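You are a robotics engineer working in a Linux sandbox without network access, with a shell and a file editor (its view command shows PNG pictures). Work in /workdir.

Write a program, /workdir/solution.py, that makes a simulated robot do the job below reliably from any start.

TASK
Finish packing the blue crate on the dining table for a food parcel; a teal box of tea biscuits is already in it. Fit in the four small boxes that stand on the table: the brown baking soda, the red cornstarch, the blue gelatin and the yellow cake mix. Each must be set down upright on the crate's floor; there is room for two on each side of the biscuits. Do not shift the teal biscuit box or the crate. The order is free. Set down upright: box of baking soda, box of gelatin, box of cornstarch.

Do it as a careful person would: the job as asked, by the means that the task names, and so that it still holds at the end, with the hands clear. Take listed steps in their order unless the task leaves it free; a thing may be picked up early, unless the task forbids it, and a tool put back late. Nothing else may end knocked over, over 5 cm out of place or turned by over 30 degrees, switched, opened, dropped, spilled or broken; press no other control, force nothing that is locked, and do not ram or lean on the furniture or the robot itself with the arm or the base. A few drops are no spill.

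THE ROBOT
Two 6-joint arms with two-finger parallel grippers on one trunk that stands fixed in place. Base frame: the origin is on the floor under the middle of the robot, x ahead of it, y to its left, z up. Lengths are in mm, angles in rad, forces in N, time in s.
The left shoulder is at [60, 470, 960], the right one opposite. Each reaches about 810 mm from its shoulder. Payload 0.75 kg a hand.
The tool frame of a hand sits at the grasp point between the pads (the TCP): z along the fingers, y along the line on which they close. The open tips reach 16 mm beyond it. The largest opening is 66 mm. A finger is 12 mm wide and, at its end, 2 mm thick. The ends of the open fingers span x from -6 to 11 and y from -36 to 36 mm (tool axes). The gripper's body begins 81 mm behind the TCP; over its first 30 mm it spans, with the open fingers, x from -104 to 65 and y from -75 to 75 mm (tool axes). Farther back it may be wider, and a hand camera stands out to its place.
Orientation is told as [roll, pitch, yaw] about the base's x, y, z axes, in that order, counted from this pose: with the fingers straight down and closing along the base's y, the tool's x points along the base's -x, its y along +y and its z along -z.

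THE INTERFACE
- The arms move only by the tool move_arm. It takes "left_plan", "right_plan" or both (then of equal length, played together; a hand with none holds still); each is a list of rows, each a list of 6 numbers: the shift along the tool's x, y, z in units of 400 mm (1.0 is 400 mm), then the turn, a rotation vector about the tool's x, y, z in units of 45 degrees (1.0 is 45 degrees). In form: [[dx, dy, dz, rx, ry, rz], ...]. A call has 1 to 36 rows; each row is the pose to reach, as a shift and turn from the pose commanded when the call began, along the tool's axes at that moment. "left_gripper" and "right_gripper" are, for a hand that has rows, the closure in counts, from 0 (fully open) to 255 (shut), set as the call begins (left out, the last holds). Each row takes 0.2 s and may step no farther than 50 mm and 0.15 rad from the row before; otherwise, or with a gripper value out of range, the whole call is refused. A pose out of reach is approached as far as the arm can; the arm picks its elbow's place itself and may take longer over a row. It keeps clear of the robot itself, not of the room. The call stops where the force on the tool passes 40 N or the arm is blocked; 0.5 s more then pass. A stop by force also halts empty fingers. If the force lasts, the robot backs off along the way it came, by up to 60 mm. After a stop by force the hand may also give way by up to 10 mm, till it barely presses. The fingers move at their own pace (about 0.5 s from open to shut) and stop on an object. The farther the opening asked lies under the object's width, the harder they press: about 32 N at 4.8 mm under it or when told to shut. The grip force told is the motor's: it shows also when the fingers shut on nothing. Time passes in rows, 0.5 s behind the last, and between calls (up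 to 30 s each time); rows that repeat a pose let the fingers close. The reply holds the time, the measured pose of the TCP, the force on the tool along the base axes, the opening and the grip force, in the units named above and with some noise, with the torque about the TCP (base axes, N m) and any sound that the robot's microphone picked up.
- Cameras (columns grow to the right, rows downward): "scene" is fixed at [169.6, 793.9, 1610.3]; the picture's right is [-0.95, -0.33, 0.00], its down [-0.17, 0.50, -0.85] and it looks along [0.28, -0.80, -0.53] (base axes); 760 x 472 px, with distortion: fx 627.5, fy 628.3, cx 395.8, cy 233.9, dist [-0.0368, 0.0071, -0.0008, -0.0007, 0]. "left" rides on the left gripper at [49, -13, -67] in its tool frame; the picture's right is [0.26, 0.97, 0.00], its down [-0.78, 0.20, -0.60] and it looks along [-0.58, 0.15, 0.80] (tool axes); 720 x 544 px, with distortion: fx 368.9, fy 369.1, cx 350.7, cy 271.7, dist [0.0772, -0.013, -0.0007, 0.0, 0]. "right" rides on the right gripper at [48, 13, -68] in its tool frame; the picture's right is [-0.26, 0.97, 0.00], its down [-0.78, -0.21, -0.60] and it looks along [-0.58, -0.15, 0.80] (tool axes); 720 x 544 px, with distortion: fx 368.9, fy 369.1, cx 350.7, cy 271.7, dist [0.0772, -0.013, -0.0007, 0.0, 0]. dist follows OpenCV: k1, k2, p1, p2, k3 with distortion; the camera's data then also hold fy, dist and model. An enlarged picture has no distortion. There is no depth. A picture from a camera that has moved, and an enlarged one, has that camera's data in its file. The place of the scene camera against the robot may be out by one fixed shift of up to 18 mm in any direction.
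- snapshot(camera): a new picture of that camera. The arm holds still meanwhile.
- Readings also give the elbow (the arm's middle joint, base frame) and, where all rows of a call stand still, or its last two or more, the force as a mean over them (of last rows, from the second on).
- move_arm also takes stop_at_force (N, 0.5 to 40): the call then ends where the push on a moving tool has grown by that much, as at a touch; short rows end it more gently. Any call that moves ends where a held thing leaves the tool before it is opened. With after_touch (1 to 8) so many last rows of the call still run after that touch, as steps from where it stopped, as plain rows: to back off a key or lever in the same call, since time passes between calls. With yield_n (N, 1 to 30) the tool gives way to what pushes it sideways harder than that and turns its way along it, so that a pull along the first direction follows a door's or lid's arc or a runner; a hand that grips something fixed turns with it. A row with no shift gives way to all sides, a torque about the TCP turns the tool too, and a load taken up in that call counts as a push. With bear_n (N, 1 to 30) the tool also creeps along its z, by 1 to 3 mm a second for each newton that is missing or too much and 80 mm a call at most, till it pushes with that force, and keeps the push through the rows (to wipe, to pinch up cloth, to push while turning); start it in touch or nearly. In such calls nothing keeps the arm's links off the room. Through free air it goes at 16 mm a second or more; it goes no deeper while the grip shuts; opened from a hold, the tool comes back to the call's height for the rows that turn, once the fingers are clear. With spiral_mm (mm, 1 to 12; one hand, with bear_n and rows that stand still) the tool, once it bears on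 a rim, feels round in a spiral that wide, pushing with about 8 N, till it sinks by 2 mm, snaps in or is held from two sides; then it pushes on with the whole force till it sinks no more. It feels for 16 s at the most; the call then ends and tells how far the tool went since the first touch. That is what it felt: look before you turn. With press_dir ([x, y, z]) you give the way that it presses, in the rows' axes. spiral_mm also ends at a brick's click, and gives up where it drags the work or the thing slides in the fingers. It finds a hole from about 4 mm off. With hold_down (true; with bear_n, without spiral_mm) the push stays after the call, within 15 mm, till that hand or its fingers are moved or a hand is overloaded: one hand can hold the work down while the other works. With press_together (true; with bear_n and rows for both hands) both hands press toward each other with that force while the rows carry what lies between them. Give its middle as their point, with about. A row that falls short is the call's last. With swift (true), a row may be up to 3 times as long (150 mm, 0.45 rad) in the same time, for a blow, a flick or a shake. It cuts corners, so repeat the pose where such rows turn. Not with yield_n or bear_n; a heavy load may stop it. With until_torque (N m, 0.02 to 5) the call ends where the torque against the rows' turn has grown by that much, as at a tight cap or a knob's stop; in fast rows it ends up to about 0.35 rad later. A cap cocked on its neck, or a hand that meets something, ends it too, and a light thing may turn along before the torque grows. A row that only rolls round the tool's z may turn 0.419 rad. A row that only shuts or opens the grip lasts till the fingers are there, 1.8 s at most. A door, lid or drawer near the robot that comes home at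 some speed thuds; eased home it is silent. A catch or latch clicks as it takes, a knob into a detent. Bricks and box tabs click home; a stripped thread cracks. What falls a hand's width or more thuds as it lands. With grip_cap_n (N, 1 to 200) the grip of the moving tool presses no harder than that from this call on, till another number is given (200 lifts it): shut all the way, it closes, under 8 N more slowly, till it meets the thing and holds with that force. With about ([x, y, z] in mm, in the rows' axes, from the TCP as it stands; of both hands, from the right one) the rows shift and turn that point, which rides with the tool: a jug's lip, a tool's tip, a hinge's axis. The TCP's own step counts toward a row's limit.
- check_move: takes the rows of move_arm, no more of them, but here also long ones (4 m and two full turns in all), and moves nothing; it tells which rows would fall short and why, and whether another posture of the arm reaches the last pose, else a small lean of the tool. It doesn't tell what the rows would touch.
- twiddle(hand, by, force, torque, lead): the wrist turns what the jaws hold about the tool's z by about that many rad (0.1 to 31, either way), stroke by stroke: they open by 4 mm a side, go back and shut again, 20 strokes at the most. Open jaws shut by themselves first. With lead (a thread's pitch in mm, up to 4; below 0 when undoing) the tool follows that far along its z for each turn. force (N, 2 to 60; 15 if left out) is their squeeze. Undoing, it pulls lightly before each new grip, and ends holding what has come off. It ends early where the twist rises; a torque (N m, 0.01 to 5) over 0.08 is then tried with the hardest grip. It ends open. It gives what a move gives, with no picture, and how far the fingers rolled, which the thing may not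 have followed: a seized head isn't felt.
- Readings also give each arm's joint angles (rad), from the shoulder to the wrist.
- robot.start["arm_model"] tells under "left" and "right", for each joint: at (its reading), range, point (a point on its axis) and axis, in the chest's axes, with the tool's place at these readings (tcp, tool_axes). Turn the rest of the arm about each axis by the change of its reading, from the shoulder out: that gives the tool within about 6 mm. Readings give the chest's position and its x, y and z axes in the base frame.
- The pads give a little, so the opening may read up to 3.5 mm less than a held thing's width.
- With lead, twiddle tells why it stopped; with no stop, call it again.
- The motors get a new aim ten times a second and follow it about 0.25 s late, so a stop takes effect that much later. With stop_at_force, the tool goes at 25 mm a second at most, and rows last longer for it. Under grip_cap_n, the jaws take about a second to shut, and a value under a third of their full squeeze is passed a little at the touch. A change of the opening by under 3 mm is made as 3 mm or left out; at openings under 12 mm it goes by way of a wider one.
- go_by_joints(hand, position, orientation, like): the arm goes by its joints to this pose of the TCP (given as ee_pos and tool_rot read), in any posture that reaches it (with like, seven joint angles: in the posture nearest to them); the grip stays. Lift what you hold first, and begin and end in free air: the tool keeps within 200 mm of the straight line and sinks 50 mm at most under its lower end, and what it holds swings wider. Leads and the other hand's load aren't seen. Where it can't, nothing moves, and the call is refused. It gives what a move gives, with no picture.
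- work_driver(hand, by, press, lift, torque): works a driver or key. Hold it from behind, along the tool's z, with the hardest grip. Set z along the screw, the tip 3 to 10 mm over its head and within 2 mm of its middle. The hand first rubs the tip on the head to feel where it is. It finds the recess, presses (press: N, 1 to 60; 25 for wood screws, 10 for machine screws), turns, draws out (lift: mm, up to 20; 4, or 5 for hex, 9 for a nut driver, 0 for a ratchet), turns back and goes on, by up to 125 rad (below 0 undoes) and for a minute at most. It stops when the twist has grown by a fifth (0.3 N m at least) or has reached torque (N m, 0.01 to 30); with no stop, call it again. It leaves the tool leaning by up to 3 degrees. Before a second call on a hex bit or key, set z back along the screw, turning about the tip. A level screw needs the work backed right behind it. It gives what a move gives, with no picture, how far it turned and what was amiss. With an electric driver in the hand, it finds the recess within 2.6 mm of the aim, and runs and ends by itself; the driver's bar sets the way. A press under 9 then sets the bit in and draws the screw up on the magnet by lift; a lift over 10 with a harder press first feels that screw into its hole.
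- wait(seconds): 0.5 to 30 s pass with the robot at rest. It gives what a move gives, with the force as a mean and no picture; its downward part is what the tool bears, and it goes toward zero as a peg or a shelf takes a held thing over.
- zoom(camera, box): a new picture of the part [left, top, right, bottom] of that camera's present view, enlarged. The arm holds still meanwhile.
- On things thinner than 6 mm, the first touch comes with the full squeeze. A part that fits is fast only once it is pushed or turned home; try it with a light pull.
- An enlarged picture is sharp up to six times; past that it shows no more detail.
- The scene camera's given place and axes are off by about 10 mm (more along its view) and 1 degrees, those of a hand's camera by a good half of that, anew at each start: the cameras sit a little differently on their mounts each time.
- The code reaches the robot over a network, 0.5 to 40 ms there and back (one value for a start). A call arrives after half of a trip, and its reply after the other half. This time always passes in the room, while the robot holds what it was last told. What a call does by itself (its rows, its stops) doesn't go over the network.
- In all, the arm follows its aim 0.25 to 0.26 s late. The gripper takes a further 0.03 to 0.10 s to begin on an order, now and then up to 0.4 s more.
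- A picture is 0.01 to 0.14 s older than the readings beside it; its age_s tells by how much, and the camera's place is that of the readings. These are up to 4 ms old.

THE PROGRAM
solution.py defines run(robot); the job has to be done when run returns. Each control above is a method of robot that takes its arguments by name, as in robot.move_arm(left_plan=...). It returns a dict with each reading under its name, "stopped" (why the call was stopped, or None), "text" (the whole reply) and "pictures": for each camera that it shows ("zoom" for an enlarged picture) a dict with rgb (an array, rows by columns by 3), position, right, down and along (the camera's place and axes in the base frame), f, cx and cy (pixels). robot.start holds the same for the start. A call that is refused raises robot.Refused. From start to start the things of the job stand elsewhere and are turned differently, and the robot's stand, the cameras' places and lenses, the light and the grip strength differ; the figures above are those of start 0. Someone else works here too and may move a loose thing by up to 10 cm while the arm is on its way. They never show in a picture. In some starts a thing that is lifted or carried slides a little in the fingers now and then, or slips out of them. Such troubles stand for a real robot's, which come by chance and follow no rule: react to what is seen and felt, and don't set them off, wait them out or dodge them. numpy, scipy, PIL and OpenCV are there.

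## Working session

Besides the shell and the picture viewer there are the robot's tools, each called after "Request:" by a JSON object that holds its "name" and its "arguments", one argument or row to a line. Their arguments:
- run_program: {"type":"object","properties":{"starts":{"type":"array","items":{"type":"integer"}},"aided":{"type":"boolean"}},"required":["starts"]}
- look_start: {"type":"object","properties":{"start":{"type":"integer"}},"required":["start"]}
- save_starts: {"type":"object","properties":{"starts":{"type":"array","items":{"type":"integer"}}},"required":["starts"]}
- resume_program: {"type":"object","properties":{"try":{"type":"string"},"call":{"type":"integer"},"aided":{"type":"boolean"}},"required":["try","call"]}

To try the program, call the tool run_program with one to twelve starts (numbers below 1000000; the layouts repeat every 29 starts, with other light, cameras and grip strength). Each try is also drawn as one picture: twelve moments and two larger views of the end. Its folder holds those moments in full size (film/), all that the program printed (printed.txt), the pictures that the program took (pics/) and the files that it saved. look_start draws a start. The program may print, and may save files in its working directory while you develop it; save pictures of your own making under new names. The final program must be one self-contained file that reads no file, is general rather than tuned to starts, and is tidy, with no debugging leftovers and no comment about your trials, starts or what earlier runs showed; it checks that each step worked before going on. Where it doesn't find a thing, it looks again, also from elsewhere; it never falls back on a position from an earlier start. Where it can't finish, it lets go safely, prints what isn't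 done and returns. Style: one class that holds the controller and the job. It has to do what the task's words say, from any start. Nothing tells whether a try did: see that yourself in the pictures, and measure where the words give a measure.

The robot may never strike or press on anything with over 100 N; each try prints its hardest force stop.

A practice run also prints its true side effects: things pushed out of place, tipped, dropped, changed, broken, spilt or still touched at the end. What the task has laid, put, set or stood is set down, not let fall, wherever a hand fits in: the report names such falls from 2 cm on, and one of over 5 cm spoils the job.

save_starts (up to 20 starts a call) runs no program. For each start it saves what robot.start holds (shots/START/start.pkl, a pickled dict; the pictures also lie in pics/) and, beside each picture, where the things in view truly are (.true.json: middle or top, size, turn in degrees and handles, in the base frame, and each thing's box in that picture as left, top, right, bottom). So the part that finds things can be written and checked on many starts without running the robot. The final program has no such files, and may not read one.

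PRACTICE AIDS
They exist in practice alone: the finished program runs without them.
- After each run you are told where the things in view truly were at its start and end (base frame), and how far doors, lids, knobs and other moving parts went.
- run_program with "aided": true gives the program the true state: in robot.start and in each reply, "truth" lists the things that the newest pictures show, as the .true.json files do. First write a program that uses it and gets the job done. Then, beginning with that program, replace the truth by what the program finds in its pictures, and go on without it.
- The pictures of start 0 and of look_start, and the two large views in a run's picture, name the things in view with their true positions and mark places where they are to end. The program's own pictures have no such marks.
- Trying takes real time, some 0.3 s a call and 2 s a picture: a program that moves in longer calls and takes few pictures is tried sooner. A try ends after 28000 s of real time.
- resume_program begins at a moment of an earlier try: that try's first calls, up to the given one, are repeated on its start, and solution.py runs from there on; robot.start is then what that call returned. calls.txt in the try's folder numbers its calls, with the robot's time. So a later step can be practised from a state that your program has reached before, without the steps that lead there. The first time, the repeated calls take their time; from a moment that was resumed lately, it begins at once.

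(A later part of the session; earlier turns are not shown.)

```bash
cd /workdir && grep -E 'CHOOSE|LET GO|TROUBLE|SETBACK|adopt' runs/011_start18/log.txt | cut -c1-200 | head -30; echo; grep -n CHOOSE runs/011_start25/log.txt | cut -c1-170; cat /tmp/shake.txt | wc -l; grep -E 'FAIL|!!' /tmp/shake.txt | cut -c1-300
```

```text
 15    adopt crate merit 177 r:0.82/154 s:0.87/168 l:0.69/163 l:0.72/150 l:0.69/168 r:0.90/122 r:0.88/125 at [590.8 -96.7 803.8] yaw 0 tilt 0.0 ERR [10.8  3.3 -1.2] 0.3
 15    adopt baking soda merit 208 s:0.89/106 l:0.83/151 l:0.82/106 l:0.84/118 r:0.90/136 r:0.89/79 r:0.90/146 at [ 744.7 -305.8  823.3] yaw 93 tilt 0.0 ERR [ 2.2 -0.5  0. ] 0.2
 15    adopt cake mix merit 183 s:0.76/138 l:0.89/73 l:0.86/82 l:0.83/152 r:0.87/155 r:0.88/78 r:0.88/126 at [507.1 126.7 824.2] yaw 0 tilt 0.1 ERR [-2.7  1.4  0.1] 0.2
 15    adopt gelatin merit 136 s:0.88/146 l:0.81/104 l:0.77/133 r:0.88/108 r:0.78/166 r:0.78/29 at [595.7 260.6 823.7] yaw 10 tilt 0.0 ERR [-3.   2.9 -0. ] 0.6
 15    adopt cornstarch merit 116 s:0.86/180 l:0.84/57 l:0.80/151 l:0.73/82 r:0.81/93 r:0.92/23 at [ 555.9 -416.8  823.6] yaw 142 tilt 0.0 ERR [ 3.2 -1.4  0. ] 0.9
 15 CHOOSE  cornstarch right lean 64 from [ 555.7 -416.9  823.6] 142 to [ 664.2 -130.9  827.5] 60 PACKS cost 2005.2 2.1s
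 20    adopt cornstarch merit 102 s:0.90/185 l:0.87/177 r:0.93/20 at [ 555.8 -416.4  823.4] yaw 142 tilt 0.0 ERR [ 3.6 -1.1  0.1] 1.0
 25    adopt cornstarch merit 25 l:0.81/102 r:0.88/23 at [ 555.  -415.5  823.4] yaw 142 tilt 0.0 ERR [ 3.  -0.1  0.1] 0.6
 31    adopt cornstarch merit 71 s:0.84/175 l:0.83/125 r:0.90/19 at [ 555.7 -417.4  849.8] yaw -38 tilt 1.2 ERR [ 3.9 -1.   0.7] 1.1
 31 CHOOSE held cornstarch right lean 63 from [ 555.7 -417.3  849.8] -38 to [ 663.6 -130.5  827.1] 61 PACKS cost 2003.1 1.1s
 38    adopt cornstarch merit 65 s:0.78/120 l:0.86/170 r:0.87/18 at [ 664.1 -134.8  950.4] yaw 60 tilt 2.6 ERR [ 1.6  0.1 -0. ] 0.3
 47    adopt cornstarch merit 38 s:0.77/73 l:0.78/139 r:0.90/18 at [ 664.  -129.8  843.3] yaw 61 tilt 0.4 ERR [ 0.7  1.1 -0.1] 1.0
 50 LET GO cornstarch at [ 663.9 -131.3  827.9] yaw 60 tilt 0.2 ERR [0.6 1.5 0.4] 1.4 TRUE [655.0, -139.0, 829.0] -121.0 0
 58    adopt cornstarch merit 74 s:0.83/112 l:0.79/144 r:0.82/126 at [ 663.8 -132.3  827.5] yaw 60 tilt 0.0 ERR [0.3 0.5 0.1] 1.3
 58 CHOOSE  gelatin left lean 45 from [593.9 260.1 823.5] 10 to [514.  -57.7 827.5] -59 PACKS cost 2002.7 0.4s
 64    adopt gelatin merit 82 s:0.86/175 l:0.73/43 r:0.89/129 at [593.6 261.6 823.5] yaw 10 tilt 0.0 ERR [-3.9  3.4  0. ] 1.0
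 72    adopt gelatin merit 25 l:0.90/27 r:0.82/83 at [592.8 261.1 823.6] yaw 10 tilt 0.0 ERR [-4.7  2.8  0. ] 0.9
 77    adopt gelatin merit 62 s:0.87/126 l:0.88/24 r:0.88/94 at [593.9 263.4 846.3] yaw 10 tilt 0.7 ERR [-4.6  3.1 -0.4] 1.4
 77 CHOOSE held gelatin left lean 44 from [593.9 263.4 846.3] 10 to [513.9 -57.6 827.8] -59 PACKS cost 2000.6 0.3s
 83    adopt gelatin merit 79 s:0.82/180 l:0.87/24 r:0.84/168 at [514.3 -54.6 953.7] yaw -59 tilt 1.0 ERR [-0.1  0.1  0. ] 0.3
 90    adopt gelatin merit 56 s:0.77/153 l:0.87/24 r:0.82/138 at [513.8 -58.4 841.9] yaw -59 tilt 0.1 ERR [ 0.5  1.  -0.7] 0.6
 93 LET GO gelatin at [513.7 -58.1 826.7] yaw -59 tilt 0.1 ERR [ 0.3  0.3 -0.9] 0.8 TRUE [505.0, -65.0, 829.0] 120.0 0
102    adopt gelatin merit 70 s:0.80/147 l:0.78/75 r:0.83/154 at [512.9 -59.6 827.7] yaw -59 tilt 0.0 ERR [-0.6 -1.1  0. ] 1.3
102 CHOOSE nothing None

13: 15 CHOOSE  cake mix left lean 45 from [458.8 128.1 824. ] 92 to [487.8  96.8 823.9] 45 TABLE cost 24.3 3.5s
33: 30 CHOOSE held cake mix left lean 45 from [457.  131.9 844.5] -89 to [487.5  97.2 824.4] 45 TABLE cost 22.1 1.8s
53: 48 CHOOSE  baking soda right lean 72 from [ 704.  -444.8  824.4] 86 to [ 655.5 -430.3  824.4] 60 DRAGS skew -23 cost 19.5 2.8s
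82: 71 CHOOSE  baking soda right lean 72 from [ 653.5 -430.3  824.4] 68 to [657.6 -56.2 828.4] 61 PACKS cost 12.2 3.0s
105: 87 CHOOSE held baking soda right lean 72 from [ 655.  -431.8  848.9] 68 to [657.4 -56.  828.1] 61 PACKS cost 3.2 0.7s
140:128 CHOOSE  cake mix right lean 72 from [487.2  92.7 823.9] 45 to [ 658.4 -152.8  827.8] 1 PACKS cost 9.1 0.6s
163:146 CHOOSE held cake mix right lean 71 from [487.2  93.4 848.2] 46 to [ 658.4 -152.9  828. ] 1 PACKS cost 6.3 0.5s
194:173 CHOOSE  cornstarch right lean 15 from [ 464.  -406.7  824. ] 102 to [ 509.7 -144.6  827.9] 1 PACKS cost 5.3 0.4s
212:189 CHOOSE held cornstarch right lean 15 from [ 461.4 -405.1  847. ] -78 to [ 509.7 -144.4  828.1] 1 PACKS cost 3.1 0.4s
244:215 CHOOSE  gelatin left lean 45 from [658.9 252.7 824.1] -5 to [508.6 -57.5 828.3] -59 PACKS cost 2.5 0.2s
265:231 CHOOSE held gelatin left lean 45 from [657.1 253.7 843. ] -5 to [508.7 -57.6 828.4] -59 PACKS cost 0.5 0.2s
288:245 CHOOSE held gelatin left lean 44 from [514.1 -55.6 971.4] -59 to [508.7 -57.5 828.5] -59 PACKS cost 0.6 0.2s
302:252 CHOOSE held gelatin left lean 44 from [514.9 -55.1 978.2] -59 to [508.7 -57.5 828.6] -59 PACKS cost 0.6 0.2s
316:259 CHOOSE held gelatin left lean 44 from [514.1 -56.  972.9] -59 to [508.7 -57.5 828.6] -59 PACKS cost 0.6 0.2s
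330:266 CHOOSE held gelatin left lean 44 from [514.4 -55.3 971.2] -59 to [508.7 -57.4 828.6] -59 PACKS cost 0.6 0.2s
174
40 ge@(711,146,-100) FAIL 1/3s q5 9 cost 1009.9 | ca L55>IN(-74,50,0) 500/545 124/145 | co R30>IN(-74,-37,60) 408/500 101/129 | ba R64>drag(72,-168,0) 541/475 151/135 | ba R64>IN(74,-37,60) 476/546 134/152
47 ba@(768,-366,-87) FAIL 2/9s q5 13 cost 1013.2 | ca L64>tab(-72,168,30) 432/572 119/146 | ca R64>IN(74,-37,60) 528/528 148/147 | co R15>IN(-74,-50,0) 469/520 111/128 | ge L45>IN(-74,37,-60) 460/553 121/150
72 ca@(588,124,-99) FAIL 1/3s q5 9 cost 1016.0 | co R55>IN(74,-37,60) 336/542 95/148 | ba R45>IN(-74,-50,0) 520/442 140/118 | ca L30sk23>drag(0,192,-45) 560/525 143/137 | ca L45>IN(-74,37,-60) 504/553 136/150
94 ba@(734,-374,-85) FAIL 1/4s q5 21 cost 1011.7 | co R30>IN(74,-37,60) 324/537 77/138 | ca L30>tab(-72,192,-105) 442/544 112/137 | ca R45>IN(-74,-50,0) 522/372 140/99 | ge L64>drag(-48,192,-105) 552/531 150/139 | ge R45>IN(-74,50,0) 539/450 144/118
112 ba@(779,-483,-95) FAIL 3/8s q5 13 cost 1012.8 | co R55>IN(74,-37,60) 431/542 102/148 | ca L30>tab(-96,192,30) 479/552 118/137 | ca R72>IN(-74,-60,0) 525/396 148/114 | ge L45>IN(-74,37,-60) 505/553 136/150
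116 ba@(853,-367,-129) FAIL 1/5s q5 12 cost 1013.9 | ca L64>tab(-72,168,30) 471/572 128/146 | ca R64>IN(74,-37,60) 528/528 148/147 | ge L72>IN(-74,60,0) 524/566 146/153 | co R15>IN(-74,-37,60) 410/521 95/129
134 ca@(540,77,0) FAIL 2/22s q5 11 cost 32.1 | co R64>IN(74,37,60) 377/556 103/155 | ba R72sk-30>drag(72,-192,60) 584/480 156/132 | ba R64>IN(74,-60,0) 498/510 135/143 | ca L45>tab(24,216,-15) 521/514 137/139 | ca L45>tab(24,216,-15) 517/514 139/139 | ca L45>tab(24,216,-15) 517/514 139/139 | ca L45>
```

```bash
cd /workdir && awk '/CHOOSE  gelatin/{f=1} f' runs/011_start25/log.txt | grep -v -e 'follow' | sed -e 's/stopped in row/row/; s/the force on the tool passed its limit.*//' | cut -c1-215 | head -90
```

```text
215 CHOOSE  gelatin left lean 45 from [658.9 252.7 824.1] -5 to [508.6 -57.5 828.3] -59 PACKS cost 2.5 0.2s
216  drive right 7 to [ 350.1 -334.  1141.7] miss [-3.5  1.4  1. ] max 3.5 q [  1.3 -27.7 114.1  44.3  70.  -67.3] bias [-1.1  0.4 -0.3  1.5  0.6 -0.5] F [11.1  2.   6.8] w 66.1 S 617
218  drive left 20 to [652.5 253.2 939.8] miss [ -1.8 -15.5   5.5] max 15.5 q [-25.6  32.7  76.1  28.   29.6 -39.2] bias [-0.3  0.4  0.1  1.4  0.  -0.9] F [-14.9   9.1   1.3] w 65.5 S 1344
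221    adopt gelatin merit 117 s:0.90/186 l:0.89/49 r:0.90/186 at [658.6 254.1 824.3] yaw -5 tilt 0.0 ERR [-2.7  3.8 -0.1] 0.9
222  drive left 3 to [652.2 254.7 939.8] miss [-1.8 -2.1 -2.5] max 2.5 q [-24.3  32.8  76.7  26.4  30.3 -37.3] bias [-0.2  0.2  0.1  2.  -0.1 -1.3] F [10.5 -6.  -0.2] w 65.5 S 1338
223  drive left 2 to [652.2 254.7 919.9] miss [-0.  -1.   2.2] max 2.2 q [-24.3  33.9  78.3  30.2  27.3 -41.1] bias [-0.2  0.3  0.2  1.9  0.1 -1.2] F [ 2.5 -1.9  6.9] w 65.5 S 1343
224  drive left 6 to [652.2 254.7 874.9] miss [-0.8 -0.3  1.5] max 1.5 q [-24.3  37.7  80.8  37.7  22.3 -49.4] bias [-0.1  0.5  0.1  1.8  0.  -1.1] F [1.6 0.1 5.9] w 65.5 S 1355
226    adopt gelatin merit 45 l:0.92/29 r:0.87/147 at [658.3 253.6 824.4] yaw -5 tilt 0.0 ERR [-3.   3.3 -0. ] 0.8
227  fingers left 0 44.5
228  drive left 3 to [651.1 254.3 900.1] miss [-0.9  0.1 -5.1] max 5.4 q [-24.2  36.   79.8  33.   24.8 -44.7] bias [-0.1  0.1  0.2  2.   0.1 -1.1] F [  2.9  -0.9 -13.6] w 44.5 S 1349
231    adopt gelatin merit 83 s:0.84/171 l:0.87/27 r:0.88/151 at [657.  253.8 842.9] yaw -5 tilt 0.1 ERR [-4.3  3.4 -0.5] 0.2
231   hold gelatin pads [-0.2  0.1 41.1] lean 44.5 y axis [ 0.2 57.3 -0.3]
231 CHOOSE held gelatin left lean 45 from [657.1 253.7 843. ] -5 to [508.7 -57.6 828.4] -59 PACKS cost 0.5 0.2s
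232  drive right 6 to [ 350.4 -340.5 1120.6] miss [-0.1 -1.2 -1.5] max 1.5 q [  8.  -23.4 108.4  26.9  73.5 -53.2] bias [-0.9  0.4 -0.4  1.5  0.6 -0.5] F [-9.2 -2.2 -9. ] w 66.1 S 617
234  drive left 46 to [ 505.4  -52.  1044.4] miss [ 2.7  5.2 10.9] max 11.5 q [-47.   44.2  33.6  -8.7  58.3  13.4] bias [-0.1  0.7  0.4  0.6 -0.3 -0.2] F [-20.9  23.7 -12.3] w 44.5 S 1482
237    adopt gelatin merit 86 s:0.84/173 l:0.88/27 r:0.87/166 at [ 510.6  -53.  1004.5] yaw -58 tilt 1.1 ERR [-0.7 -0.3  0. ] 0.5
237   hold gelatin pads [-0.4  0.1 40.9] lean 44.5 y axis [ 0.  57.3 -0.2]
238  drive left 1 to [ 505.3  -51.9 1056.3] miss [ 0.3 -0.3  2.7] max 2.9 q [-47.1  46.9  27.6  -9.8  62.1  13.7] bias [ 0.   0.5  1.2  0.5 -0.8 -0.2] F [-21.7  24.  -14.2] w 44.5 S 1496
   !! 239 move_arm row 3 (left hand): 
   !! 240 move_arm row 3 (left hand): 
   !! 241 move_arm row 4 (left hand): 
   !! 242 move_arm row 5 (left hand): 
242 TROUBLE the left arm was row 5 (left hand): 
242  drive left 3 to [ 505.3  -51.9 1036.3] miss [  5.8   1.9 -13.4] max 14.8 q [-46.8  47.4  32.8  -9.6  58.1  14.5] bias [ 0.   0.5  1.2  0.5 -0.8 -0.2] F [-11.3  12.   -8.3] w 44.5 S 1508
242 SETBACK the left arm was row 5 (left hand): 
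245    adopt gelatin merit 85 s:0.86/169 l:0.84/27 r:0.84/169 at [513.9 -55.7 971.6] yaw -59 tilt 1.8 ERR [-0.4 -0.   0.1] -0.1
245   hold gelatin pads [-0.1  0.2 40.7] lean 44.5 y axis [ 0.1 57.3 -0.3]
245 CHOOSE held gelatin left lean 44 from [514.1 -55.6 971.4] -59 to [508.7 -57.5 828.5] -59 PACKS cost 0.6 0.2s
   !! 246 move_arm row 9 (left hand): 
   !! 247 move_arm row 8 (left hand): 
   !! 248 move_arm row 3 (left hand): 
   !! 249 move_arm row 4 (left hand): 
249 TROUBLE the left arm was row 4 (left hand): 
249  drive left 46 to [ 505.6  -52.  1044.2] miss [  6.5   2.3 -14.5] max 16.8 q [-46.8  50.8  24.6  -8.7  63.7  13.6] bias [0. 0. 0. 0. 0. 0.] F [-19.9  22.1 -10.4] w 44.5 S 1523
249 SETBACK the left arm was row 4 (left hand): 
252    adopt gelatin merit 82 s:0.85/171 l:0.85/27 r:0.83/171 at [514.8 -55.1 978.2] yaw -59 tilt 2.8 ERR [-0.5 -0.5  0.7] -0.1
252   hold gelatin pads [ 0.   0.3 40.8] lean 44.5 y axis [-0.1 57.3 -0.2]
252 CHOOSE held gelatin left lean 44 from [514.9 -55.1 978.2] -59 to [508.7 -57.5 828.6] -59 PACKS cost 0.6 0.2s
   !! 253 move_arm row 3 (left hand): 
   !! 254 move_arm row 6 (left hand): 
   !! 255 move_arm row 8 (left hand): 
   !! 256 move_arm row 16 (left hand): 
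256 TROUBLE the left arm was row 16 (left hand): 
256  drive left 46 to [505.7 -52.1 992.3] miss [ 5.3  1.7 32.4] max 34.8 q [-46.9  50.4  26.4  -8.8  62.7  13.6] bias [0. 0. 0. 0. 0. 0.] F [-18.5  21.4 -11. ] w 44.5 S 1522
256 SETBACK the left arm was row 16 (left hand): 
259    adopt gelatin merit 85 s:0.87/168 l:0.85/27 r:0.84/169 at [513.9 -56.1 973. ] yaw -59 tilt 3.0 ERR [-1.3 -0.5  0.4] -0.1
259   hold gelatin pads [-0.2  0.3 40.8] lean 44.4 y axis [-0.1 57.3 -0.2]
259 CHOOSE held gelatin left lean 44 from [514.1 -56.  972.9] -59 to [508.7 -57.5 828.6] -59 PACKS cost 0.6 0.2s
   !! 260 move_arm row 4 (left hand): 
   !! 261 move_arm row 7 (left hand): 
   !! 262 move_arm row 10 (left hand): 
   !! 263 move_arm row 6 (left hand): 
263 TROUBLE the left arm was row 6 (left hand): 
263  drive left 46 to [505.7 -51.9 992.3] miss [ 5.9  2.1 30.5] max 33.2 q [-47.   50.7  25.9  -8.2  63.1  13.3] bias [0. 0. 0. 0. 0. 0.] F [-21.6  24.2 -11.6] w 44.5 S 1524
263 SETBACK the left arm was row 6 (left hand): 
266    adopt gelatin merit 86 s:0.86/168 l:0.86/27 r:0.85/168 at [514.3 -55.4 971.4] yaw -59 tilt 3.3 ERR [-1.  -0.8 -0.1] -0.0
266   hold gelatin pads [ 0.   0.4 40.7] lean 44.4 y axis [-0.1 57.3 -0.2]
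266 CHOOSE held gelatin left lean 44 from [514.4 -55.3 971.2] -59 to [508.7 -57.4 828.6] -59 PACKS cost 0.6 0.2s
   !! 267 move_arm row 4 (left hand): 
   !! 268 move_arm row 3 (left hand): 
   !! 269 move_arm row 6 (left hand): 
   !! 270 move_arm row 14 (left hand): 
270 TROUBLE the left arm was row 14 (left hand): 
270  drive left 46 to [505.8 -52.  992.2] miss [ 5.7  2.5 34.9] max 37.3 q [-47.   49.7  27.2  -7.9  62.2  12.9] bias [0. 0. 0. 0. 0. 0.] F [-20.7  24.6 -11.9] w 44.5 S 1518
270 SETBACK the left arm was row 14 (left hand): 
273    adopt gelatin merit 89 s:0.84/179 l:0.87/40 r:0.86/168 at [514.3 -55.4 971.1] yaw -59 tilt 3.1 ERR [-1.  -0.7  0.6] -0.0
273   hold gelatin pads [-0.4  0.3 46.3] lean 44.7 y axis [-0.5 57.3  0. ]
273 SETBACK the gelatin doesn't get to its place
   !! 274 move_arm row 3 (left hand): 
   !! 275 move_arm row 4 (left hand): 
   !! 276 move_arm row 4 (left hand): 
   !! 277 move_arm row 3 (left hand): 
277 TROUBLE the left arm was row 3 (left hand): 
277  drive left 2 to [ 512.1  -52.1 1013.8] miss [ 3.  -3.7  8.2] max 8.9 q [-47.2  50.1  27.9  -8.2  60.3  13.5] bias [0. 0. 0. 0. 0. 0.] F [-6.5  7.6 -4.9] w 44.5 S 1526
   !! 278 move_arm row 3 (left hand): 
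278 TROUBLE the left arm was row 3 (left hand): 
278  drive left 3 to [512.1 -52.1 999.8] miss [ 2.3 -2.9 14.2] max 14.3 q [-47.2  50.1  29.   -8.2  59.8  13.6] bias [0. 0. 0. 0. 0. 0.] F [-21.6  23.7 -11.6] w 44.5 S 1527
   !! 279 move_arm row 3 (left hand): 
279 TROUBLE the left arm was row 3 (left hand): 
279  drive left 4 to [512.1 -52.1 985.8] miss [ 1.9 -2.7 13.8] max 14.5 q [-47.2  50.5  31.   -8.4  58.6  13.9] bias [0. 0. 0. 0. 0. 0.] F [-21.6  24.2 -10.6] w 44.5 S 1530
   !! 280 move_arm row 3 (left hand): 
280 TROUBLE the left arm was row 3 (left hand): 
280  drive left 4 to [512.1 -52.1 971.8] miss [ 2.2 -2.7 18.3] max 19.2 q [-47.   50.5  32.4  -8.5  57.4  14.2] bias [0. 0. 0. 0. 0. 0.] F [-21.3  25.6 -10.9] w 44.5 S 1532
281 LET GO gelatin at [516.5 -57.9 932.9] yaw -59 tilt 4.1 ERR [-0.7 -0.2 -0.7] 0.6 TRUE [514.0, -64.0, 934.0] 120.0 4
   !! 282 move_arm  ['heard: thud']
282  fingers left 55.0 55.4
283  fingers left 66.0 66.1
284  drive left 25 to [ 351.6  335.4 1130.4] miss [-4.7  2.2  2.1] max 4.7 q [ -3.1 -26.4 112.3 -37.8  71.3  62.1] bias [-1.3  1.  -1.1  1.9 -0.2 -1.6] F [12.2 -1.8  5.9] w 66.1 S 615
285  drive right 5 to [ 360.9 -352.  1119.4] miss [0.1 0.1 2.1] max 2.1 q [  9.7 -24.6 108.9  20.7  68.9 -40.4] bias [-0.2  0.2  0.1  0.4  0.3 -0.3] F [11.6 -0.2  7.8] w 66.1 S 622
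288    adopt gelatin merit 60 s:0.86/105 l:0.89/66 r:0.78/108 at [518.3 -49.6 828.6] yaw -60 tilt 0.0 ERR [-1. -1.  0.] 0.2
```

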